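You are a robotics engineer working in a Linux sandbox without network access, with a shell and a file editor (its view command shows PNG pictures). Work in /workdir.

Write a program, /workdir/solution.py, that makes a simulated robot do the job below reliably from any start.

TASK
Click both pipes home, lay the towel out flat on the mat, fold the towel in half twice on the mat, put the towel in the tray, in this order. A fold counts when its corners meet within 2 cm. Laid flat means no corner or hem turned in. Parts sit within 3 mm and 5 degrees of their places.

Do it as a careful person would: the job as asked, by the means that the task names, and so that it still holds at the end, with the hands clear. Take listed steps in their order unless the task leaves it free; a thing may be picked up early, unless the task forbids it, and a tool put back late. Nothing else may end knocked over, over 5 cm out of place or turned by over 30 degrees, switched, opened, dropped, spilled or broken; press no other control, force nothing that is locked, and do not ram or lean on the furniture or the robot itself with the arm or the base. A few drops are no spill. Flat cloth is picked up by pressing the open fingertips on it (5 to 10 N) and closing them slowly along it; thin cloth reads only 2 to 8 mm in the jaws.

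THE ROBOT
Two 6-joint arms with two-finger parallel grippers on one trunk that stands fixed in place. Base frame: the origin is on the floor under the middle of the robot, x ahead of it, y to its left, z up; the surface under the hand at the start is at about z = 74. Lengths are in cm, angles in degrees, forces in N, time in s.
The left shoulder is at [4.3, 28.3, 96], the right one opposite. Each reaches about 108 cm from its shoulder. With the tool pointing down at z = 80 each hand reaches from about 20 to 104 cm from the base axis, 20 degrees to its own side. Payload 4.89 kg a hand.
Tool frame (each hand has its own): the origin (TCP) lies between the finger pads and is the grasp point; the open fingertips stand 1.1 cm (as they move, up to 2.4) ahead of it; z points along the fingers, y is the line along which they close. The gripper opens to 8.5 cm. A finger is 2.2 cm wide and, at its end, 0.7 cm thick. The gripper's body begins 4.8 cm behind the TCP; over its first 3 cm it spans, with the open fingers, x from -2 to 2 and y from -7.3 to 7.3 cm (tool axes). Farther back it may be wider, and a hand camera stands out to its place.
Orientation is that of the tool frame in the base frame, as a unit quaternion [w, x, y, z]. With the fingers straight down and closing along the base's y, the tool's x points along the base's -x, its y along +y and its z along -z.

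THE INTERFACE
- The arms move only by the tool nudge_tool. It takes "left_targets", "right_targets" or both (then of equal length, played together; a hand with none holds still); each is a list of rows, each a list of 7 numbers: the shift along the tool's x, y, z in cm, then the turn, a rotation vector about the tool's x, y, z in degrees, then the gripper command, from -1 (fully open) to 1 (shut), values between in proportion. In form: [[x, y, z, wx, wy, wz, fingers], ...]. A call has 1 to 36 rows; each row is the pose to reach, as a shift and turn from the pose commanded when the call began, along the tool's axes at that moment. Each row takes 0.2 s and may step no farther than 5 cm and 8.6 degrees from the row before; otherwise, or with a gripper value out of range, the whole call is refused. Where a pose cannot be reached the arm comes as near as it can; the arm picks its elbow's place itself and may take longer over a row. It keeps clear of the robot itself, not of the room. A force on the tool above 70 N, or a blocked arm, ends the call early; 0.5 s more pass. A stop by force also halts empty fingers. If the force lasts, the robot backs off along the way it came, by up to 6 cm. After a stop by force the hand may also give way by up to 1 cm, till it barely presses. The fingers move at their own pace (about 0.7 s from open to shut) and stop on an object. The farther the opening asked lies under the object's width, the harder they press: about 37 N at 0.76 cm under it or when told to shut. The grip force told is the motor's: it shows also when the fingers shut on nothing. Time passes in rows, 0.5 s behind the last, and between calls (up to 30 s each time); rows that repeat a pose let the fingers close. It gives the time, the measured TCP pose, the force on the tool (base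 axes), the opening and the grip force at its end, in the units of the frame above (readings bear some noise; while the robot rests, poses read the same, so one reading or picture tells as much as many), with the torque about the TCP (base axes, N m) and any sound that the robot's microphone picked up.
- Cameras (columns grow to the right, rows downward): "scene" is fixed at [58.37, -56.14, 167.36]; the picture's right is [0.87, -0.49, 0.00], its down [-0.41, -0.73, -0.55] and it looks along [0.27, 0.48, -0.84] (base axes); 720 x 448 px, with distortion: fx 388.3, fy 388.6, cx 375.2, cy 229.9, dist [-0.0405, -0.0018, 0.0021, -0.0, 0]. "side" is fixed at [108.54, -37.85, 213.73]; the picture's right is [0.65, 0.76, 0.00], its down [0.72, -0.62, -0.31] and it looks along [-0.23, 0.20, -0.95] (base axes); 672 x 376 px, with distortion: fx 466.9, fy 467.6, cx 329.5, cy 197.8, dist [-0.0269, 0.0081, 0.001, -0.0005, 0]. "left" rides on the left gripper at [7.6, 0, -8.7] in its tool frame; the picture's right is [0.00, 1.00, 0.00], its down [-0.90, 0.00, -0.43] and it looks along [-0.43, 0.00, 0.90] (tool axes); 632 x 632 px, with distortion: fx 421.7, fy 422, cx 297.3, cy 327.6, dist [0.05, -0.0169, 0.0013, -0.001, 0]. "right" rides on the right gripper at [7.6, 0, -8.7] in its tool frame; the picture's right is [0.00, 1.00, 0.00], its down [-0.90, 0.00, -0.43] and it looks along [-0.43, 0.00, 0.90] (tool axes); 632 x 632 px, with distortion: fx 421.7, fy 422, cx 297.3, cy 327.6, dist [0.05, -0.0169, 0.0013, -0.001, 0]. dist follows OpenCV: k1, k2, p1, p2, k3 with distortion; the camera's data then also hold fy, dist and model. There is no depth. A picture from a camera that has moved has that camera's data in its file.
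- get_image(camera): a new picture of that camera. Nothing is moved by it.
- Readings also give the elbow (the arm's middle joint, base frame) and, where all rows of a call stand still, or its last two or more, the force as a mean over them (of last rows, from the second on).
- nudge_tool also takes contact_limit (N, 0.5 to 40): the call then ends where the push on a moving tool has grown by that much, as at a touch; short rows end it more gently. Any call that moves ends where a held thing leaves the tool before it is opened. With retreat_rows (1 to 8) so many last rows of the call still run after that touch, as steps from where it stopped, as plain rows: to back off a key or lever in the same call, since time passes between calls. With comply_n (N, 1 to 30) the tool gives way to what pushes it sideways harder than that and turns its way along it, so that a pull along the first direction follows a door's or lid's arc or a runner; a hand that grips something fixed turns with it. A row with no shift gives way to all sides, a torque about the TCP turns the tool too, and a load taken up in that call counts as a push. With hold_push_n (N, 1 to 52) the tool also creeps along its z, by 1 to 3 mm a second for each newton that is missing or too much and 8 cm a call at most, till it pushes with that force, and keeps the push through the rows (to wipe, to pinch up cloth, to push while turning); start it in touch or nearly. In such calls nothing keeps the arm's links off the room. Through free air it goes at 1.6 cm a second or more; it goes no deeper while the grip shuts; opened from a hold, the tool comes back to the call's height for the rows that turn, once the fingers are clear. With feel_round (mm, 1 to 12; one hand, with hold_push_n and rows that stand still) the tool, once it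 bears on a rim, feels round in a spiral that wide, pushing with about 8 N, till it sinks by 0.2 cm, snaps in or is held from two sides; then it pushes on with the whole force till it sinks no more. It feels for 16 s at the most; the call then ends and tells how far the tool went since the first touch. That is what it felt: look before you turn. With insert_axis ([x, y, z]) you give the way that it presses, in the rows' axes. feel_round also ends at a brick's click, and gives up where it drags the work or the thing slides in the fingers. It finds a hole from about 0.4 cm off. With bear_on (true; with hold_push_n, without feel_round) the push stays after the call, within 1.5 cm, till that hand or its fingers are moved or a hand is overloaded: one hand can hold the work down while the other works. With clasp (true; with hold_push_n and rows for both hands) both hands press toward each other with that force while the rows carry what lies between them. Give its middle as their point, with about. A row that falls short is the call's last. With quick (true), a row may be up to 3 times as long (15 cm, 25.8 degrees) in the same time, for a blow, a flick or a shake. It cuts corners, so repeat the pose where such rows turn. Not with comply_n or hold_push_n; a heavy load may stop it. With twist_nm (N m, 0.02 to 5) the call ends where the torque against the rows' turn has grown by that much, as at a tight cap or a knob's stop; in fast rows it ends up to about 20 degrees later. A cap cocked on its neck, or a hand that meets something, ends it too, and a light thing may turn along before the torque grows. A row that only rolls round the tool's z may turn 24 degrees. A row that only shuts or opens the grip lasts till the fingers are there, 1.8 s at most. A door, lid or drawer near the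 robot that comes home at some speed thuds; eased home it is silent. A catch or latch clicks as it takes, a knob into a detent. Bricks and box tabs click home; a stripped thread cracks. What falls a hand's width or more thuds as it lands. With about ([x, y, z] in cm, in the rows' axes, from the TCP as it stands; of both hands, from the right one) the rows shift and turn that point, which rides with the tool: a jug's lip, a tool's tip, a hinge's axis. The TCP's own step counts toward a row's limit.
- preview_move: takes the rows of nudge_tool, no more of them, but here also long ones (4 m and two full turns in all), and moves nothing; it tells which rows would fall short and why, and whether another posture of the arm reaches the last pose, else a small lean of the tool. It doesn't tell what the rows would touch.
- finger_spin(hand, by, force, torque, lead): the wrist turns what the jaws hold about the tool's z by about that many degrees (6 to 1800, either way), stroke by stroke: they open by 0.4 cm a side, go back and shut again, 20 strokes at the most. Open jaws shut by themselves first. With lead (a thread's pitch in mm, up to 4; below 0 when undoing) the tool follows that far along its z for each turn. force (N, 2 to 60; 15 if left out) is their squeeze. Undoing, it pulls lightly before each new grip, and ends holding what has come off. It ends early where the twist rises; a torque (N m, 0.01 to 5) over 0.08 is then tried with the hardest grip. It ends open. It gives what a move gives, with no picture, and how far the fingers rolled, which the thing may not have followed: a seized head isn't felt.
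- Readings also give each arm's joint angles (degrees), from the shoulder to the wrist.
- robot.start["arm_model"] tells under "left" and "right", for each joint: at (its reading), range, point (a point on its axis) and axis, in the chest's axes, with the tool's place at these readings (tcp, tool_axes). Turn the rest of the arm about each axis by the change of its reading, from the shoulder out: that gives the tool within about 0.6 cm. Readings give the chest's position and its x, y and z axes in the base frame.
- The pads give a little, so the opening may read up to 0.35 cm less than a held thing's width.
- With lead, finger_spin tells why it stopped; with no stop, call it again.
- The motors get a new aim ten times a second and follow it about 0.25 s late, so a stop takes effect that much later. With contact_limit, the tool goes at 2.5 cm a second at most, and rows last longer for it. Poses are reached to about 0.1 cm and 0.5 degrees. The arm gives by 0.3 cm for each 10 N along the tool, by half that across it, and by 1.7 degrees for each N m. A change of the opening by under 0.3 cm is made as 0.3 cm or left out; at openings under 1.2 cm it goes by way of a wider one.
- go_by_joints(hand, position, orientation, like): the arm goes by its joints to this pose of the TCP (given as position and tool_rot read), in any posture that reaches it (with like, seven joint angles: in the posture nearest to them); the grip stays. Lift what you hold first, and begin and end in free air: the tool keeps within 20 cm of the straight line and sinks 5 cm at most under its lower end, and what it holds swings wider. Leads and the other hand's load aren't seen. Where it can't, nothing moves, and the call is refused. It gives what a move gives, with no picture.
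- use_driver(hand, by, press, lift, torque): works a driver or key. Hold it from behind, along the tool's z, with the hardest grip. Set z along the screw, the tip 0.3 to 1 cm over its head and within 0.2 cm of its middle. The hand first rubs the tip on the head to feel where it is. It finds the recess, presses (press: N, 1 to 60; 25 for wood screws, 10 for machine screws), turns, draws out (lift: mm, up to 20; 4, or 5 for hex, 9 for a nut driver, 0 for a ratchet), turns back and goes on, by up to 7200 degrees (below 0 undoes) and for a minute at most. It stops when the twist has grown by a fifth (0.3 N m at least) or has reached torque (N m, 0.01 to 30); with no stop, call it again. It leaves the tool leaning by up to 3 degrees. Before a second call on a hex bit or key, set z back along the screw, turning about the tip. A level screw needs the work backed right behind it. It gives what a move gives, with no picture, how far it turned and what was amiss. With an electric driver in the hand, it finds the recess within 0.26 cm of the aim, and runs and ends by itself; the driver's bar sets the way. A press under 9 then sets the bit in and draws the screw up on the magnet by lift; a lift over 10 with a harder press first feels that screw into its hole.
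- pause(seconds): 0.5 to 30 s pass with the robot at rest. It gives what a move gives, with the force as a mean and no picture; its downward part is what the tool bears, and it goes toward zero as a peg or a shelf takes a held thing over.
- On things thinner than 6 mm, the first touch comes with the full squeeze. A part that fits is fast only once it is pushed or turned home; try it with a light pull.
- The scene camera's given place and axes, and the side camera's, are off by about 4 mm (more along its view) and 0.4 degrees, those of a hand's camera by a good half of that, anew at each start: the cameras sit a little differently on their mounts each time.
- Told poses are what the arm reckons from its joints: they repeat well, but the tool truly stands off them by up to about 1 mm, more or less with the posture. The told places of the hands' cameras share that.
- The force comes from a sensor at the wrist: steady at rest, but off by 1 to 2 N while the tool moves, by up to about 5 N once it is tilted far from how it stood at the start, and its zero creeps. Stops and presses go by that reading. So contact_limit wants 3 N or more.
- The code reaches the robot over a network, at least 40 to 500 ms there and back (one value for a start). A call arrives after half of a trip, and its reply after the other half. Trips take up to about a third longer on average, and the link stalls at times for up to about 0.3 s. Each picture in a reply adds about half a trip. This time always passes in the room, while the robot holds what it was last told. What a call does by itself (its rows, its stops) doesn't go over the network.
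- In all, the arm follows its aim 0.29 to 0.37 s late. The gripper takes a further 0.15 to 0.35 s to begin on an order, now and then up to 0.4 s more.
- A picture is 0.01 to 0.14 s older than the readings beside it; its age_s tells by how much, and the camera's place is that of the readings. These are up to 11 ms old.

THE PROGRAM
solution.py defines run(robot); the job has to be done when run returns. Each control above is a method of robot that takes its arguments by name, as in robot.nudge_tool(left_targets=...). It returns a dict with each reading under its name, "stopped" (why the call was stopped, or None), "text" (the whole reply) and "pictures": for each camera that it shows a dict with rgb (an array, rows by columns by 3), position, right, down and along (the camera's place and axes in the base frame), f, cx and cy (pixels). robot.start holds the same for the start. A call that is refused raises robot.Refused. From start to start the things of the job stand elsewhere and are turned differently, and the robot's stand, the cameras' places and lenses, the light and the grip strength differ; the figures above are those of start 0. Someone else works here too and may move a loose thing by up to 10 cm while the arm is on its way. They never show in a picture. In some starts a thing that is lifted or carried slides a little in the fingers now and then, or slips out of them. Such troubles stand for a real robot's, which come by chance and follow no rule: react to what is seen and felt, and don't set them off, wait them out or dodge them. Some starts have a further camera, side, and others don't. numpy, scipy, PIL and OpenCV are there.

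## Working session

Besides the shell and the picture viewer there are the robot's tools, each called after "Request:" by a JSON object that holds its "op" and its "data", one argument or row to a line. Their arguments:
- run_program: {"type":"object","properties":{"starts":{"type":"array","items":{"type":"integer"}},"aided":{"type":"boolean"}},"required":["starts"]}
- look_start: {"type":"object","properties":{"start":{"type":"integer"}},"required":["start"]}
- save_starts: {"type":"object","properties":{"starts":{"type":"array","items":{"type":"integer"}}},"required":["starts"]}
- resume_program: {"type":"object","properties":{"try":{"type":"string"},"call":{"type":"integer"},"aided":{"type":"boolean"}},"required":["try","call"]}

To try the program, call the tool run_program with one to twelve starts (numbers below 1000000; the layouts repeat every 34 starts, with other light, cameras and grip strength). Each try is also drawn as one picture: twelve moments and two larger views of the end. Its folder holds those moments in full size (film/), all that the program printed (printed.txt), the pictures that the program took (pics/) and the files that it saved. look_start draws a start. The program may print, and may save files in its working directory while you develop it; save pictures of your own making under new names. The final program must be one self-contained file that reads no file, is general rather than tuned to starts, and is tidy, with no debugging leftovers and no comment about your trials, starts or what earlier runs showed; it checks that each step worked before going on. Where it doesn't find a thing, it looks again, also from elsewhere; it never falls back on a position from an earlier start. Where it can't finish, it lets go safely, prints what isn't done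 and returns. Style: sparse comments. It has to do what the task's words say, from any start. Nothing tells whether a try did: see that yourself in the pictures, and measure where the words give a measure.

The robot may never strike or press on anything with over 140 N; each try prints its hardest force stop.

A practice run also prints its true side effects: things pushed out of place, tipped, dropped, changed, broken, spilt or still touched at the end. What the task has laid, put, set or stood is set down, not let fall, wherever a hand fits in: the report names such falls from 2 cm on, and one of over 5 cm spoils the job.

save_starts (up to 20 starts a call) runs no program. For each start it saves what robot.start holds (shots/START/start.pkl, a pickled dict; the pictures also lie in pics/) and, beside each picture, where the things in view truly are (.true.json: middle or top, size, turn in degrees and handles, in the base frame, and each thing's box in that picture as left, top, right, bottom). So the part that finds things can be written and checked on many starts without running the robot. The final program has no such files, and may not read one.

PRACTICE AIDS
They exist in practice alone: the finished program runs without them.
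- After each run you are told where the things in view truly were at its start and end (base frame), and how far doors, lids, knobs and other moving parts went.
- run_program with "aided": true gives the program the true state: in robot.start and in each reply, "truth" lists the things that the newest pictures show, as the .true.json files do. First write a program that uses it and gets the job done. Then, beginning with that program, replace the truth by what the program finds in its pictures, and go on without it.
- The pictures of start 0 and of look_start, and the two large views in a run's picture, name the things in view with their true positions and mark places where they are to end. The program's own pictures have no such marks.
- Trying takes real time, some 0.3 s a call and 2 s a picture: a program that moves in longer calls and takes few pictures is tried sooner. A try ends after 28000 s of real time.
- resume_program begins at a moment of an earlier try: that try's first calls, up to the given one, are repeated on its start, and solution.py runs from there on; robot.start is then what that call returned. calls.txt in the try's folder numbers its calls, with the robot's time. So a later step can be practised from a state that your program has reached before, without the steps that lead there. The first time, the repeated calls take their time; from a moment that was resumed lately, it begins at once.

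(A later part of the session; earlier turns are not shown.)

View /workdir/dev/m.png

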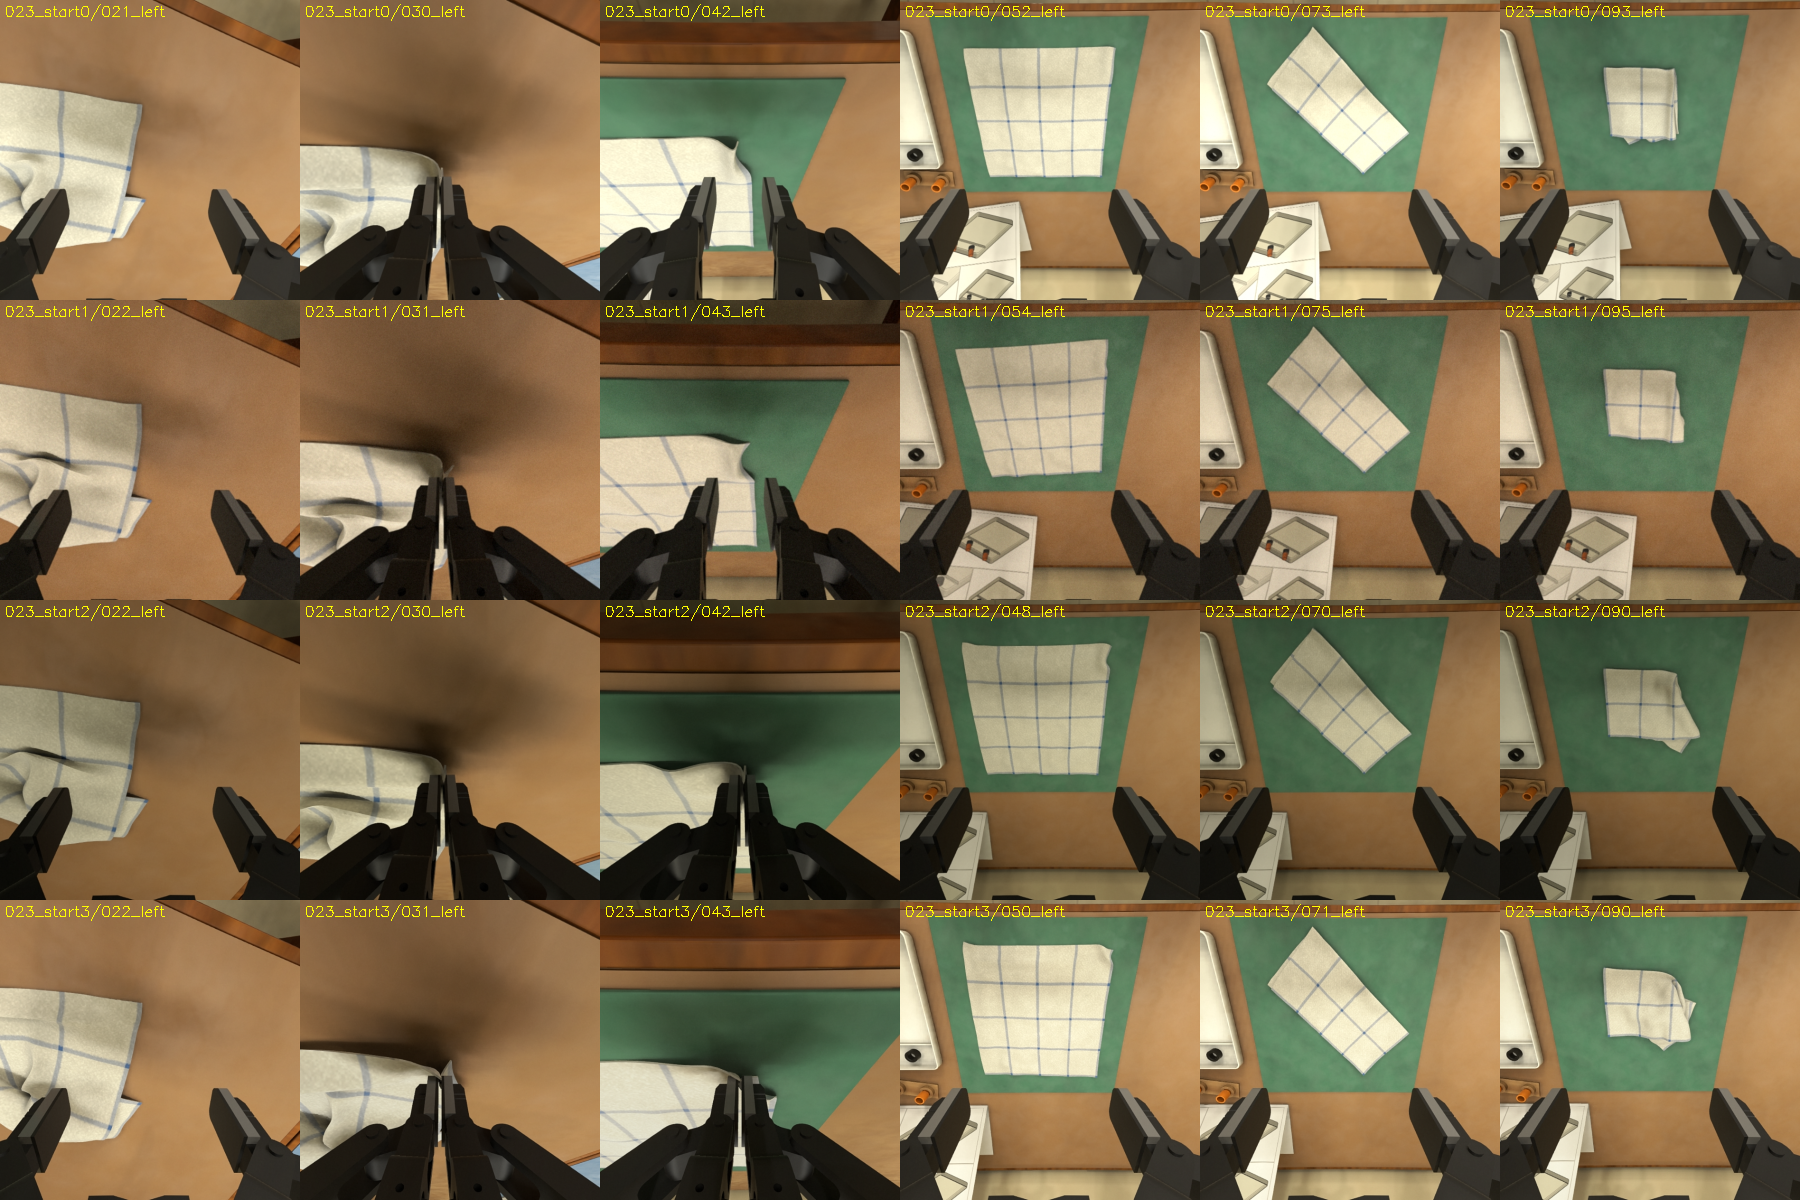

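```bash
cd /workdir && cat dev/lib2.py && cat dev/e20.py && cat dev/dog.py dev/mk.sh dev/last.sh dev/which.py dev/geo.py dev/mont.py && ls runs | tail -30
```

```text
import time
import cv2
import numpy as np
from scipy.spatial.transform import Rotation

HANDS = ('left', 'right')
SIDE = {'left': 1, 'right': -1}
UP = np.array([0., 0., 1.])
TIP = 2.4

def unit(v):
    v = np.asarray(v, float)
    return v / np.linalg.norm(v)

def heading(deg):
    return np.array([np.cos(np.radians(deg)), np.sin(np.radians(deg))])

def angle_of(v):
    return np.degrees(np.arctan2(v[1], v[0]))

def wrap(deg, period=360):
    return (deg + period / 2) % period - period / 2

def at_height(xy, z):
    return np.array([xy[0], xy[1], z], float)

def tilt(lean):
    """The turn that makes downward fingers point `lean` degrees along a level direction."""
    return Rotation.from_rotvec([lean[1], -lean[0], 0], degrees=True)

class Pose:
    def __init__(self, tip, turn, gap):
        self.tip, self.turn, self.gap = np.array(tip, float), turn, float(gap)

    @staticmethod
    def down(tip, yaw=0., pitch=0., gap=8.5):
        return Pose(tip, Rotation.from_euler('yz', [180 - pitch, yaw], degrees=True), gap)

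    @staticmethod
    def read(reply, hand):
        w, x, y, z = reply[hand + '_tool_rot']
        turn = Rotation.from_quat([x, y, z, w])
        return Pose(reply[hand + '_position'] + turn.apply([0, 0, TIP]), turn, reply[hand + '_width'])

    def but(self, shift=(0, 0, 0), lean=(0, 0), tip=None, gap=None):
        return Pose((self.tip if tip is None else np.array(tip, float)) + shift, tilt(lean) * self.turn,
                    self.gap if gap is None else gap)

    def towards(self, other, t):
        turn = Rotation.from_rotvec((other.turn * self.turn.inv()).as_rotvec() * t) * self.turn
        return Pose(self.tip + (other.tip - self.tip) * t, turn, self.gap + (other.gap - self.gap) * t)

    @property
    def axes(self):
        return self.turn.as_matrix()

    @property
    def tcp(self):
        return self.tip - TIP * self.axes[:, 2]

BASE = {'left': np.array([6., 42., 96.]), 'right': np.array([6., -42., 96.])}

def spare_reach(hand, pose):
    along = pose.axes[:, 2]
    wrist = pose.tcp - 24.2 * along - BASE[hand]
    span = np.hypot(wrist[0], wrist[1])
    offset = 13.4 if hand == 'left' else -13.4
    radial = np.append(heading(angle_of(wrist) + np.degrees(np.arcsin(offset / span))), 0)
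    across = np.cross(UP, radial)
    link = unit(np.cross(along, across))
    return 81.7 - np.linalg.norm(wrist + offset * across - 10 * link)

def in_reach(hand, pose, margin=1.5):
    outward = unit(pose.tip[:2] - BASE[hand][:2])
    for extra in np.arange(0, 50, 2.):
        leaned = pose.but(lean=extra * outward)
        if spare_reach(hand, leaned) >= margin:
            break
    return leaned

class Rig:
    def __init__(self, robot):
        self.robot, self.reply = robot, robot.start
        self.pose = {h: Pose.read(robot.start, h) for h in HANDS}
        for h in HANDS:
            if self.pose[h].gap < 1.2: self.pose[h].gap = 0.
        self.heard = []

    def actual(self, hand):
        return Pose.read(self.reply, hand)

    def width(self, hand):
        return self.reply[hand + '_width']

    def force(self, hand):
        return np.array(self.reply.get(hand + '_mean force', self.reply[hand + '_wrist_force']))

    def adopt(self, hand):
        self.pose[hand] = self.actual(hand).but(gap=self.pose[hand].gap)

    def play(self, rows, **options):
        count = len(next(iter(rows.values())))
        for first in range(0, count, 36):
            part = {h: poses[first:first + 36] for h, poses in rows.items()}
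            targets = {}
            for h, poses in part.items():
                origin, back = self.pose[h].tcp, self.pose[h].turn.inv()
                targets[h + '_targets'] = [
                    [*back.apply(p.tcp - origin).tolist(), *(back * p.turn).as_rotvec(degrees=True).tolist(),
                     float(np.clip(1 - p.gap / 4.25, -1, 1))] for p in poses]
            self.reply = self.robot.nudge_tool(**targets, **options)
            if self.reply.get('heard'):
                self.heard.append(self.reply['heard'])
            arrived = not self.reply['stopped']
            for h, poses in part.items():
                self.pose[h] = poses[-1]
                miss = np.linalg.norm(self.actual(h).tip - poses[-1].tip)
                if not arrived or 'hold_push_n' in options or miss > .3:
                    if 'hold_push_n' not in options and arrived: print('   miss', h, np.round(self.actual(h).tip - poses[-1].tip, 2))
                    self.adopt(h)
                    arrived = arrived and (miss < 1.5 or 'hold_push_n' in options)
            if not arrived:
                if 'as much as was asked' not in str(self.reply['stopped']): print('   NOT ARRIVED', self.reply['stopped'], '')
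                return False
        return True

    def move(self, *goals, step=4.5, rows=1, rest=1, **options):
        last = {h: self.pose[h] for h in goals[0]}
        out = {h: [] for h in last}
        for goal in goals:
            n = rows
            for h, p in goal.items():
                turn = np.degrees((p.turn * last[h].turn.inv()).magnitude())
                n = max(n, np.linalg.norm(p.tip - last[h].tip) / step, turn / 7.5)
                if spare_reach(h, p) < .8: print('   REACH', h, np.round(p.tip, 1), round(spare_reach(h, p), 1))
            n = int(np.ceil(n - 1e-6))
            for h, p in goal.items():
                out[h] += [last[h].towards(p, (i + 1) / n) for i in range(n)]
            last = goal
        return self.play({h: poses + poses[-1:] * rest for h, poses in out.items()}, **options)

    def go(self, hand, *way, **options):
        return self.move(*[{hand: p} for p in way], **options)

    def look(self, camera):
        self.shot = self.robot.get_image(camera=camera)
        return self.shot['pictures'][camera]

    def show(s, tag=''):
        l = s.reply
        t = [x for x in l.get('truth', []) if x['name'] == 'towel']
        print(tag, 't', l['clock'], *[f"| {h[0]} {np.round(s.actual(h).tip,2).tolist()} F{l[h+'_wrist_force']} w{l[h+'_width']}" for h in HANDS], l.get('heard') or '')
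        if t:
            C = np.array(t[0]['own_corners'])
            D = [round(float(np.linalg.norm(C[i] - C[j])), 1) for i, j in ((0,1),(1,2),(2,3),(3,0),(0,2),(1,3))]
            print('      TOWEL', t[0]['own_corners'], 'top', t[0]['top_z'], 'open', t[0]['lies_open'], 'D', D)
        return np.array(t[0]['own_corners']) if t else None

def each(poses, **changes):
    return {h: p.but(**changes) for h, p in poses.items()}

def pair(centre, z, angle, span, pitch=0., lean=0., gap=0.):
    pitch = pitch if isinstance(pitch, dict) else {h: pitch for h in HANDS}
    return {h: Pose.down(at_height(np.array(centre) + SIDE[h] * heading(angle + 90) * span / 2, z), angle - 90 * SIDE[h], pitch[h], gap)
            .but(lean=lean * heading(angle)) for h in HANDS}

PARK = {'left': Pose.down((64, 38, 98)), 'right': Pose.down((64, -36, 98))}
def survey(rig, h='left', at=(76, 2)):
    o = 'right' if h == 'left' else 'left'
    up = {k: in_reach(k, rig.pose[k].but(shift=(0, 0, 6))) for k in HANDS}
    rig.move(up, {h: in_reach(h, Pose.down((at[0] - 2, at[1], 108))), o: PARK[o]})
    p = rig.look(h); rig.reply['truth'] = rig.shot['truth']; return rig.show('survey')

def pinch(rig, plan, push=7, look=False, lift=1.0, step=.3):
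    rig.move(each(plan, shift=(0, 0, 6)), each(plan, shift=(0, 0, 1.5)))
    rig.move(each(plan, shift=(0, 0, -1)), step=.5, rest=0, contact_limit=4)
    now = lambda: {h: rig.pose[h] for h in plan}
    down = np.mean([rig.pose[h].turn.inv().apply(-UP) for h in plan], 0).tolist()
    rig.move(now(), rows=3, rest=0, hold_push_n=push, insert_axis=down)
    rig.show('pressed')
    if look: [rig.look(h) for h in plan]
    g = max(p.gap for p in plan.values())
    gaps = list(np.arange(g - step, 1.35, -step)) + [0, 0, 0, 0]
    rig.play({h: [p.but(gap=x) for x in gaps] for h, p in now().items()}, hold_push_n=push, insert_axis=down)
    rig.move(each(now(), shift=(0, 0, lift + .35)), step=1)
    rig.show('pinched')
    if look: [rig.look(h) for h in plan]
def press(rig, plan, push, **k):
    rig.move(each(plan, shift=(0, 0, 5)), each(plan, shift=(0, 0, 1.5)))
    rig.move(each(plan, shift=(0, 0, -1)), step=.5, rest=0, contact_limit=3)
    down = np.mean([rig.pose[h].turn.inv().apply(-UP) for h in plan], 0).tolist()
    rig.move({h: rig.pose[h] for h in plan}, rows=4, rest=0, hold_push_n=push, insert_axis=down, **k)
    return down
def run(robot):
    rig = Rig(robot); k=which(robot)
    def go(*ws,**k): rig.move(*ws,**k); return rig.show()
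    gap,a,b=[(2.6,1.6,1.6),(3.0,1.7,2.0)][k%2]; rev=k//2%2; pitch=22
    corner={'left':(np.array([66.4,36.3]),unit([.94,.35]),unit([.35,-.94])),'right':(np.array([79.9,20.9]),unit([.05,1]),unit([-1,.05]))}
    rig.move({'left':Pose.down((68,36,90),0),'right':Pose.down((72,-10,92),0,15)})
    c,side,held=corner['right']
    p=Pose.down(at_height(c+a*side+b*held,74.3),angle_of(side),pitch,gap)
    rig.go('right',p.but(shift=(-2,-8,10))); pinch(rig,{'right':p},look=True)
    c,side,held=corner['left']
    press(rig,{'left':Pose.down(at_height(c+1.3*side+1.0*held,74.1),angle_of(side),0,0)},7,bear_on=True)
    R=lambda d: in_reach('right',Pose.down(at_height(c+1.3*side+d*held,78),angle_of(side),pitch,0))
    rig.go('right',rig.pose['right'].but(shift=(0,-2,4)),R(21),step=2)
    rig.go('right',R(28),step=.5,contact_limit=3,rest=0); rig.show('taut')
    rig.go('right',rig.pose['right'].but(shift=at_height(-2*held,-1.5)))
    rig.go('left',rig.pose['left'].but(shift=(0,0,3)),Pose.down(at_height(c+4*side,83),angle_of(side)),step=2); rig.look('left')
    c=rig.show('opened')[3,:2]
    pinch(rig,{'left':Pose.down(at_height(c+a*side+b*held,74.1),angle_of(side),pitch,gap)},look=True)
    span=29-2*b-gap-2
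    def at(x,z,lean,g=0,out=0):
        return {h:in_reach(h,Pose.down((x,1.7+SIDE[h]*(span/2+out),z),0,lean,g)) for h in HANDS}
    go(each(rig.pose,shift=(0,-2,14)),at(80,106,30),step=3,rest=2)
    span=28; go(at(80,106,30),step=.25,contact_limit=3,rest=0)
    span=rig.pose['left'].tip[1]-rig.pose['right'].tip[1]-.8; print('span',span)
    go(at(80,106,30),at(97,105,35),step=3,rest=3)
    rig.look('left');rig.look('right')
    go(at(94,100,30),at(74,83,25),at(68,76.5,25),at(66.5,75.4,25),step=2.5)
    if rev:
        go(at(66,74.9,25,0,-.3),step=.5,contact_limit=3,rest=0)
        down=rig.pose['left'].turn.inv().apply(-UP).tolist()
        rig.move(dict(rig.pose),rows=3,rest=0,hold_push_n=5,insert_axis=down)
        rig.look('left');rig.look('right')
        P=dict(rig.pose)
        rig.play({h:[P[h].but(gap=g,shift=(0,SIDE[h]*o,0)) for g,o in ((1.3,.65),(1.3,.65),(1.6,.9),(1.9,1.15),(2.2,1.4),(2.5,1.6),(2.5,1.7))] for h in HANDS},hold_push_n=5,insert_axis=down)
        rig.show('reverse')
        go(each(rig.pose,shift=(0,0,4)),step=.8)
    else:
        go(at(66,75.4,25,3,.8),rows=4,rest=2)
        C=go(at(64.5,79,25,3,1.5))[:,:2]
        rig.look('left');rig.look('right')
        plan={'left':Pose.down(at_height(C[3]+(1.0,-.3),74.4),0,0,0),'right':Pose.down(at_height(C[2]+(1.0,.3),74.4),0,0,0)}
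        down=press(rig,plan,6); rig.show('pressed')
        rig.move({h:rig.pose[h].but(shift=(0,SIDE[h]*2.5,.25)) for h in HANDS},step=.15,rest=0,contact_limit=3); rig.show('pulled')
        go(each(rig.pose,shift=(0,0,3)),step=.7)
    C=survey(rig)[:,:2]; say(k,'flat',np.round([np.linalg.norm(C[i]-C[j]) for i,j in ((0,1),(1,2),(2,3),(3,0),(0,2),(1,3))],1))
    ml,mr=(C[0]+C[3])/2,(C[1]+C[2])/2
    A0=angle_of(ml-mr)-90; span=np.linalg.norm(ml-mr)-4; m=(ml+mr)/2
    rig.move(pair(m,90,A0,span+4,0,0,4))
    pinch(rig,pair(m,74.4,A0,span,0,0,4),look=True)
    span=np.linalg.norm(rig.pose['left'].tip-rig.pose['right'].tip)
    c=np.array([77.5,1.7]); A=-45; u=heading(A)
    go(pair(m,89.5,A0,span),pair((80,1.7),90,A/2,span,0,10),pair(c+10*u,90,A,span,0,27),step=2,rest=2)
    go(pair(c+7*u,86.5,A,span,0,25),pair(c-4*u,77.5,A,span,0,35),pair(c-7*u,75.6,A,span,0,45),step=2)
    go(pair(c-7*u,75.6,A,span,0,45,1.5),rest=2)
    go(pair(c-10*u,78,A,span,0,45,1.5),pair(c-10*u,84,A,span,0,20,1.5))
    C=survey(rig)[:,:2]; say(k,'fold1',np.round(C[0]-C[3],1),np.round(C[1]-C[2],1))
    a=(C[0]+C[3])/2; b=(C[1]+C[2])/2
    v=unit(a-b); u=np.array([v[1],-v[0]])
    centre=(a+b)/2-u*7.0
    B=angle_of(v); pitch={'left':20,'right':5}
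    rig.move(pair(centre,92,B/2,24,10,0,4))
    pinch(rig,pair(centre,74.5,B,10,pitch,0,4),look=True)
    span=np.linalg.norm(rig.pose['left'].tip-rig.pose['right'].tip)
    go(each(rig.pose,shift=(0,0,4)),pair(centre,89,B,span,pitch,15),pair(c+(8,0),89,0,span,pitch,15),step=2,rest=2)
    u=heading(0)
    go(pair(c+5*u,86,0,span,pitch,15),pair(c-5*u,77.8,0,span,pitch,35),pair(c-8*u,76,0,span,pitch,45),step=2)
    go(pair(c-8*u,76,0,span,pitch,45,2.2),rest=2)
    go(pair(c-11*u,78.5,0,span,pitch,45,2.2),pair(c-11*u,84,0,span+10,pitch,20,2.2))
    C=survey(rig); say(k,'fold2',np.round(C-C.mean(0),1).tolist())
import os, threading
def _bark():
    say('WATCHDOG', flush=True); os._exit(3)
_dog = threading.Timer(WATCH, _bark); _dog.daemon = True; _dog.start()
import builtins
_log = open('log.txt', 'w', buffering=1)
say = builtins.print
def print(*a, **k): builtins.print(*a, file=_log)
#!/bin/bash
# usage: mk.sh seconds files...
w=$1; shift
( echo "WATCH=$w"; cat /workdir/dev/dog.py; cat "$@" ) > /workdir/solution.py
python3 -m py_compile /workdir/solution.py && ! grep -n "while " /workdir/solution.py | grep -v '#' | grep -E "^\s*[0-9]+:\s*while "
#!/bin/bash
d=$(ls -d /workdir/runs/* | tail -1); cut -c1-${1:-190} $d/log.txt; python3 /workdir/dev/mont.py /workdir/dev/m.png ${2:-4} ${3:-400} $(ls $d/pics/*.png | grep -v /000_)
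STARTS={0: [69.8, 20.8, 99.6, 60.2, -28.0, 102.0], 1: [67.1, 25.3, 98.1, 57.6, -30.5, 108.4], 2: [66.3, 20.5, 100.8, 40.0, -62.5, 103.2], 3: [53.9, 15.3, 104.5, 53.9, -30.9, 101.1], 4: [53.8, 16.0, 108.4, 58.8, -23.5, 106.1], 5: [56.4, 28.0, 99.0, 52.0, -28.8, 108.5], 6: [61.2, 28.4, 98.6, 39.1, -62.3, 106.8], 7: [57.6, 19.0, 100.0, 38.7, -62.7, 98.4], 8: [65.8, 26.4, 106.4, 38.0, -62.6, 100.1], 9: [57.7, 24.2, 100.4, 64.7, -35.1, 103.6], 10: [64.1, 20.9, 107.4, 70.9, -37.1, 103.0], 11: [55.4, 23.2, 97.7, 61.3, -32.9, 104.3], 12: [64.8, 23.5, 106.3, 70.5, -33.1, 100.8], 13: [52.0, 21.0, 99.8, 60.1, -29.7, 104.9], 14: [53.0, 18.1, 105.7, 62.7, -29.9, 100.3], 15: [61.8, 22.3, 101.5, 39.4, -62.7, 101.3], 16: [66.6, 31.7, 106.8, 39.2, -62.6, 101.7], 17: [71.0, 31.3, 100.4, 40.1, -62.9, 102.2], 18: [53.5, 16.8, 105.8, 67.7, -31.6, 102.1], 19: [61.6, 17.3, 98.3, 65.0, -34.2, 108.4], 20: [51.5, 22.2, 107.3, 37.9, -62.7, 97.8], 21: [57.5, 16.7, 97.9, 52.5, -30.5, 107.7], 22: [53.5, 16.6, 105.1, 38.1, -62.4, 107.0], 23: [58.0, 25.2, 101.7, 64.6, -36.7, 107.3], 24: [53.4, 17.0, 98.9, 59.5, -34.9, 101.9], 25: [64.1, 22.3, 101.1, 37.6, -62.7, 103.0], 26: [61.8, 25.3, 97.7, 37.5, -62.8, 104.5], 27: [55.8, 20.6, 106.7, 67.0, -33.2, 107.9], 28: [67.5, 27.8, 105.9, 57.4, -33.1, 104.2], 29: [63.5, 21.9, 101.2, 64.1, -30.2, 106.8], 30: [54.1, 14.7, 104.1, 65.1, -33.0, 100.5], 31: [57.0, 23.9, 102.1, 64.2, -37.8, 99.3], 32: [63.7, 17.5, 99.5, 60.3, -29.6, 107.5], 33: [60.1, 17.9, 106.0, 39.8, -62.3, 103.5]}
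def which(robot):
    p=np.array(robot.start['left_position']+robot.start['right_position'])
    return min(STARTS,key=lambda s:np.linalg.norm(p-STARTS[s]))
import json,cv2,numpy as np
def load(p):
    p=p.replace('.png','')
    d=json.load(open(p+'.json'))
    for k in ('position','right','down','along','dist'): d[k]=np.array(d[k],float)
    d['rgb']=cv2.imread(p+'.png')[:,:,::-1].copy()
    return d
def K(p): return np.array([[p['f'],0,p['cx']],[0,p.get('fy',p['f']),p['cy']],[0,0,1.]])
def rays(p,uv):
    n=cv2.undistortPoints(np.array(uv,float).reshape(-1,1,2),K(p),p['dist']).reshape(-1,2)
    return n[:,:1]*p['right']+n[:,1:]*p['down']+p['along']
def back(p,uv,z):
    d=rays(p,uv); return p['position']+d*((z-p['position'][2])/d[:,2])[:,None]
def proj(p,X):
    X=np.array(X,float).reshape(-1,3)-p['position']
    c=np.stack([X@p['right'],X@p['down'],X@p['along']],1)
    return cv2.projectPoints(c,np.zeros(3),np.zeros(3),K(p),p['dist'])[0].reshape(-1,2)
def ortho(p,x0,x1,y0,y1,z,s=10):
    xs=x1-(np.arange(int((x1-x0)*s))+.5)/s; ys=y1-(np.arange(int((y1-y0)*s))+.5)/s
    X,Y=np.meshgrid(xs,ys,indexing='ij')
    uv=proj(p,np.stack([X.ravel(),Y.ravel(),np.full(X.size,z)],1)).reshape(*X.shape,2).astype(np.float32)
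    return cv2.remap(p['rgb'],uv[...,0],uv[...,1],cv2.INTER_LINEAR)
def tri(obs):
    A=np.zeros((3,3));b=np.zeros(3)
    for p,uv in obs:
        d=rays(p,[uv])[0];d/=np.linalg.norm(d);M=np.eye(3)-np.outer(d,d);A+=M;b+=M@p['position']
    return np.linalg.solve(A,b)
import cv2,sys,numpy as np
def mont(files,cols,w,out,labels=None):
    ims=[]
    for i,f in enumerate(files):
        im=cv2.imread(f) if isinstance(f,str) else f
        if im is None: continue
        im=cv2.resize(im,(w,int(im.shape[0]*w/im.shape[1])),interpolation=cv2.INTER_AREA)
        if labels is not None: cv2.putText(im,str(labels[i]),(4,16),0,0.5,(0,255,255),1)
        ims.append(im)
    h=max(i.shape[0] for i in ims)
    ims=[np.pad(i,((0,h-i.shape[0]),(0,0),(0,0))) for i in ims]
    while len(ims)%cols: ims.append(np.zeros_like(ims[0]))
    cv2.imwrite(out,np.vstack([np.hstack(ims[i:i+cols]) for i in range(0,len(ims),cols)]))
if __name__=='__main__':
    out,cols,w=sys.argv[1],int(sys.argv[2]),int(sys.argv[3])
    fs=sys.argv[4:]
    mont(fs,cols,w,out,[ '/'.join(f.split('/')[-3::2]).replace('.png','') for f in fs])
007_start0
008_start0
009_start0
010_start0
011_start0
012_start0
013_start0
014_start0
015_start0
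016_start0
017_start0
018_start0
019_start0
020_start0
020_start1
020_start2
020_start3
021_start0
021_start1
021_start2
021_start3
021_start4
021_start5
021_start6
021_start7
022_start1
023_start0
023_start1
023_start2
023_start3
```

```bash
cd /workdir && cat runs/023_start0/calls.txt | cut -c1-160 | tail -30; tail -22 runs/023_start0/log.txt | cut -c1-220; ls runs/023_start0/pics; cat dev/e18.py 2>/dev/null | tail -30
```

```text
44 82.7 s nudge_tool
45 84.0 s nudge_tool
46 84.1 s get_image
47 84.3 s get_image
48 88.3 s nudge_tool
49 89.7 s nudge_tool
50 89.8 s get_image
51 89.9 s get_image
52 94.9 s nudge_tool
53 98.5 s nudge_tool
54 100.5 s nudge_tool
55 102.5 s nudge_tool
56 107.6 s nudge_tool
57 107.7 s get_image
58 112.6 s nudge_tool
59 114.6 s nudge_tool
60 116.2 s nudge_tool
61 117.6 s nudge_tool
62 117.7 s get_image
63 117.8 s get_image
64 123.6 s nudge_tool
65 125.0 s nudge_tool
66 125.1 s get_image
67 125.2 s get_image
68 129.2 s nudge_tool
69 132.6 s nudge_tool
70 134.6 s nudge_tool
71 136.6 s nudge_tool
72 140.6 s nudge_tool
73 140.6 s get_image
 t 100.5 | l [81.39, 15.55, 75.59] F[-1.1, -1.5, -0.5] w1.51 | r [63.7, -2.17, 75.53] F[0.3, -1.0, -0.8] w1.51 
      TOWEL [[92.5, 7.7, 75.4], [72.1, -12.4, 74.7], [71.1, -13.2, 74.7], [91.8, 7.5, 74.8]] top 75.9 open 0.51 D [28.6, 1.3, 29.3, 0.9, 29.9, 28.0]
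 t 102.5 | l [79.28, 17.64, 83.98] F[-0.7, -0.9, -1.2] w1.51 | r [61.56, 0.04, 83.93] F[0.2, -0.1, -0.5] w1.51 
      TOWEL [[92.5, 7.8, 75.4], [72.1, -12.4, 74.7], [71.1, -13.2, 74.7], [91.8, 7.5, 74.8]] top 75.5 open 0.51 D [28.7, 1.3, 29.3, 1.0, 30.0, 28.0]
survey t 107.6 | l [74.0, 1.92, 107.99] F[-0.2, -0.6, -0.1] w8.52 | r [63.88, -35.95, 97.95] F[0.2, 0.2, 0.3] w8.52 
      TOWEL [[92.5, 7.8, 75.4], [72.1, -12.4, 74.7], [71.1, -13.2, 74.7], [91.8, 7.5, 74.8]] top 75.5 open 0.51 D [28.7, 1.3, 29.3, 1.0, 30.0, 28.0]
pressed t 117.6 | l [73.48, 5.92, 74.7] F[-1.4, -0.4, 6.9] w3.96 | r [80.53, -1.16, 74.47] F[-1.1, -1.2, 7.3] w4.01 
      TOWEL [[92.5, 7.8, 75.4], [72.1, -12.4, 74.7], [71.1, -13.2, 74.7], [91.8, 7.6, 74.8]] top 75.5 open 0.52 D [28.7, 1.3, 29.3, 0.9, 30.0, 28.1]
   miss left [-0.1   0.05 -0.39]
   miss right [-0.09 -0.06 -0.33]
pinched t 125.0 | l [73.4, 5.92, 75.82] F[-0.6, -1.4, -0.7] w0.31 | r [80.5, -1.22, 75.65] F[0.6, -0.3, -0.1] w0.24 
      TOWEL [[91.3, 6.5, 75.1], [72.7, -11.1, 74.7], [71.6, -11.9, 74.7], [90.9, 7.3, 75.0]] top 77.4 open 0.47 D [25.6, 1.4, 27.2, 0.9, 27.0, 25.9]
 t 129.2 | l [85.49, 6.82, 89.03] F[-1.0, -1.6, -0.8] w0.31 | r [85.55, -3.35, 88.95] F[0.7, -0.1, -0.4] w0.24 
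      TOWEL [[87.8, -5.4, 76.0], [82.4, -4.0, 76.4], [80.8, -1.0, 74.4], [86.1, 0.3, 74.4]] top 90.5 open 0.11 D [5.6, 3.9, 5.5, 6.2, 8.4, 6.0]
 t 132.6 | l [69.51, 6.77, 76.03] F[-0.4, -1.5, -0.8] w0.29 | r [69.52, -3.32, 75.99] F[1.6, -1.1, -0.5] w0.24 
      TOWEL [[82.7, -5.3, 74.5], [81.6, -4.0, 74.4], [79.9, -1.1, 74.5], [84.7, -0.9, 75.2]] top 77.1 open 0.27 D [1.7, 3.4, 4.9, 4.9, 5.0, 4.5]
 t 134.6 | l [69.52, 6.77, 76.02] F[-0.8, -1.7, -1.6] w2.21 | r [69.52, -3.32, 75.98] F[1.4, -0.9, -0.3] w2.23 
      TOWEL [[82.8, -5.2, 74.5], [81.6, -4.0, 74.4], [79.9, -1.1, 74.4], [84.7, -0.9, 75.2]] top 76.9 open 0.28 D [1.7, 3.4, 4.9, 4.8, 5.0, 4.5]
 t 136.6 | l [66.48, 11.73, 83.94] F[-0.5, -0.9, -0.4] w2.21 | r [66.52, -8.32, 84.04] F[0.7, -0.1, -0.4] w2.23 
      TOWEL [[82.8, -5.2, 74.5], [81.6, -4.0, 74.4], [79.9, -1.1, 74.4], [84.7, -0.9, 75.2]] top 76.8 open 0.28 D [1.7, 3.4, 4.9, 4.8, 5.0, 4.5]
survey t 140.6 | l [73.93, 2.09, 108.08] F[-0.3, -0.3, -1.0] w8.52 | r [64.08, -36.08, 97.89] F[0.5, 0.0, 0.6] w8.52 
      TOWEL [[82.8, -5.2, 74.5], [81.6, -4.0, 74.4], [79.9, -1.1, 74.4], [84.7, -0.9, 75.2]] top 76.8 open 0.28 D [1.7, 3.4, 4.9, 4.8, 5.0, 4.5]
000_left.json
000_left.png
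000_right.json
000_right.png
000_scene.json
000_scene.png
000_side.json
000_side.png
007_right.json
007_right.png
011_right.json
011_right.png
021_left.json
021_left.png
026_left.json
026_left.png
030_left.json
030_left.png
036_left.json
036_left.png
037_right.json
037_right.png
042_left.json
042_left.png
043_right.json
043_right.png
052_left.json
052_left.png
058_left.json
058_left.png
059_right.json
059_right.png
063_left.json
063_left.png
064_right.json
064_right.png
073_left.json
073_left.png
079_left.json
079_left.png
080_right.json
080_right.png
084_left.json
084_left.png
085_right.json
085_right.png
093_left.json
093_left.png
    V={'left':L,'right':R}; print(k,V)
    corner={'left':(np.array([66.4,36.3]),unit([.94,.35]),unit([.35,-.94])),'right':(np.array([79.9,20.9]),unit([.05,1]),unit([-1,.05]))}
    rig.move({'left':Pose.down((68,36,90),0),'right':Pose.down((72,-10,92),0,15)})
    for h,(c,side,held) in corner.items():
        rel,gap,a,b,pitch=V[h]
        yaw=angle_of(side)-SIDE[h]*rel
        p=Pose.down(at_height(c+a*side+b*held,74.3),yaw,pitch,gap)
        if h=='right': rig.go(h,p.but(shift=(-2,-8,10)))
        pinch(rig,{h:p},look=True)
    span=18
    def at(x,z,lean,g=0,out=0):
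        P={}
        for h in HANDS:
            rel,gap,a,b,pitch=V[h]
            p=Pose.down((x,1.7+SIDE[h]*(span/2+out),z),-SIDE[h]*rel,pitch*(rel>45),g).but(lean=(lean,0))
            P[h]=in_reach(h,p)
        return P
    def go(*ws,**k): rig.move(*ws,**k); return rig.show()
    go({'left':rig.pose['left'].but(shift=(2,-2,14)),'right':rig.pose['right'].but(shift=(-4,-7,14))},at(80,106,25),step=3,rest=2)
    span=30; go(at(80,106,25),step=.25,contact_limit=3,rest=0)
    span=rig.pose['left'].tip[1]-rig.pose['right'].tip[1]-.6; print('span',span)
    go(at(80,106,25))
    rig.look('left');rig.look('right')
    go(at(97,105,35),step=3,rest=3)
    go(at(93,100,30),at(73,83,25),at(66,76.5,25),at(64.5,75.4,25),step=2.5)
    rig.look('left');rig.look('right')
    go(at(64,75.4,25,3,.8),rows=4,rest=2)
    rig.look('left');rig.look('right')
    go(at(62.5,80,25,3,1.5))
    survey(rig)
```

```bash
cd /workdir && python3 dev/mont.py dev/m.png 5 380 $(for s in 0 1 2 3; do ls runs/023_start$s/pics/*.png | tail -5; done); ls runs/023_start0/film; for s in 1 2 3; do tail -12 runs/023_start$s/log.txt | cut -c1-200 | head -6; done
```

```text
00_0s.png
01_14s.png
02_27s.png
03_43s.png
04_55s.png
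05_65s.png
06_71s.png
07_88s.png
08_100s.png
09_115s.png
10_133s.png
11_141s.png
pinched t 144.5 | l [73.35, 5.81, 75.69] F[0.6, -1.2, -2.2] w0.24 | r [80.41, -1.22, 75.61] F[0.1, -0.1, 0.3] w0.24 
      TOWEL [[91.3, 6.6, 75.1], [72.3, -11.3, 74.8], [70.8, -12.3, 74.8], [91.1, 7.0, 74.7]] top 77.2 open 0.47 D [26.1, 1.8, 28.0, 0.6, 27.9, 26.2]
 t 149.6 | l [85.47, 6.82, 89.06] F[0.4, -0.8, -2.0] w0.21 | r [85.52, -3.32, 88.98] F[-0.3, 0.3, -0.2] w0.24 
      TOWEL [[87.7, -5.7, 75.9], [82.6, -4.5, 76.2], [78.2, 0.7, 74.4], [84.0, 1.2, 74.4]] top 90.5 open 0.14 D [5.2, 7.0, 5.8, 8.0, 11.6, 6.1]
 t 153.1 | l [69.54, 6.7, 76.0] F[1.2, -0.6, -0.8] w0.21 | r [69.46, -3.34, 76.05] F[0.5, 0.8, -1.2] w0.24 
      TOWEL [[82.6, -5.7, 74.4], [76.7, -4.1, 74.4], [75.6, 0.8, 74.4], [83.0, 1.0, 74.9]] top 78.5 open 0.27 D [6.1, 5.0, 7.4, 6.7, 9.6, 8.1]
pinched t 134.0 | l [73.03, 5.9, 75.85] F[0.6, -0.6, -0.1] w0.37 | r [80.02, -1.23, 75.53] F[0.0, 0.0, -0.5] w0.25 
      TOWEL [[90.9, 6.6, 75.4], [72.4, -11.5, 74.8], [70.6, -12.2, 74.8], [90.5, 7.2, 75.1]] top 76.9 open 0.47 D [25.9, 1.9, 27.8, 0.8, 27.7, 26.0]
 t 138.4 | l [85.48, 6.71, 88.94] F[0.2, -1.1, 0.2] w0.19 | r [85.5, -3.31, 88.99] F[0.2, 1.0, -0.5] w0.25 
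      TOWEL [[87.5, -5.7, 75.8], [84.4, -5.0, 75.8], [77.0, 6.1, 74.8], [88.1, 7.4, 75.2]] top 90.2 open 0.17 D [3.2, 13.4, 11.2, 13.1, 15.8, 13.0]
 t 141.8 | l [69.49, 6.71, 75.95] F[0.7, -0.5, 1.1] w0.19 | r [69.48, -3.29, 75.97] F[1.9, 2.0, 0.6] w0.25 
      TOWEL [[82.7, -5.9, 74.6], [82.0, -5.3, 74.4], [76.5, 6.2, 74.8], [86.5, 11.7, 75.0]] top 78.1 open 0.31 D [0.9, 12.8, 11.4, 18.0, 13.6, 17.6]
      TOWEL [[90.9, 6.7, 76.2], [72.6, -11.4, 74.6], [71.5, -12.0, 75.0], [90.4, 7.6, 75.9]] top 76.8 open 0.47 D [25.8, 1.3, 27.2, 1.1, 27.0, 26.1]
 t 162.7 | l [85.43, 6.72, 89.05] F[0.3, -1.7, -1.4] w0.24 | r [85.67, -3.29, 88.97] F[-0.1, 1.2, 0.3] w0.29 
      TOWEL [[87.8, -5.9, 76.0], [86.0, -4.7, 75.9], [76.4, 9.2, 74.9], [90.1, 6.6, 76.2]] top 90.3 open 0.15 D [2.2, 16.9, 14.0, 12.7, 19.0, 12.0]
 t 166.4 | l [69.49, 6.73, 76.02] F[1.0, -2.2, -1.9] w0.24 | r [69.57, -3.31, 76.13] F[0.6, 2.3, 0.8] w0.29 
      TOWEL [[82.7, -5.5, 74.9], [82.1, -4.3, 74.4], [73.0, 8.8, 74.4], [86.4, 7.8, 74.7]] top 79.5 open 0.31 D [1.4, 16.0, 13.4, 13.8, 17.3, 12.8]
 t 168.5 | l [69.5, 6.73, 76.0] F[1.4, -2.3, -1.5] w2.23 | r [69.5, -3.34, 76.11] F[1.0, 1.5, 1.2] w2.16 
```

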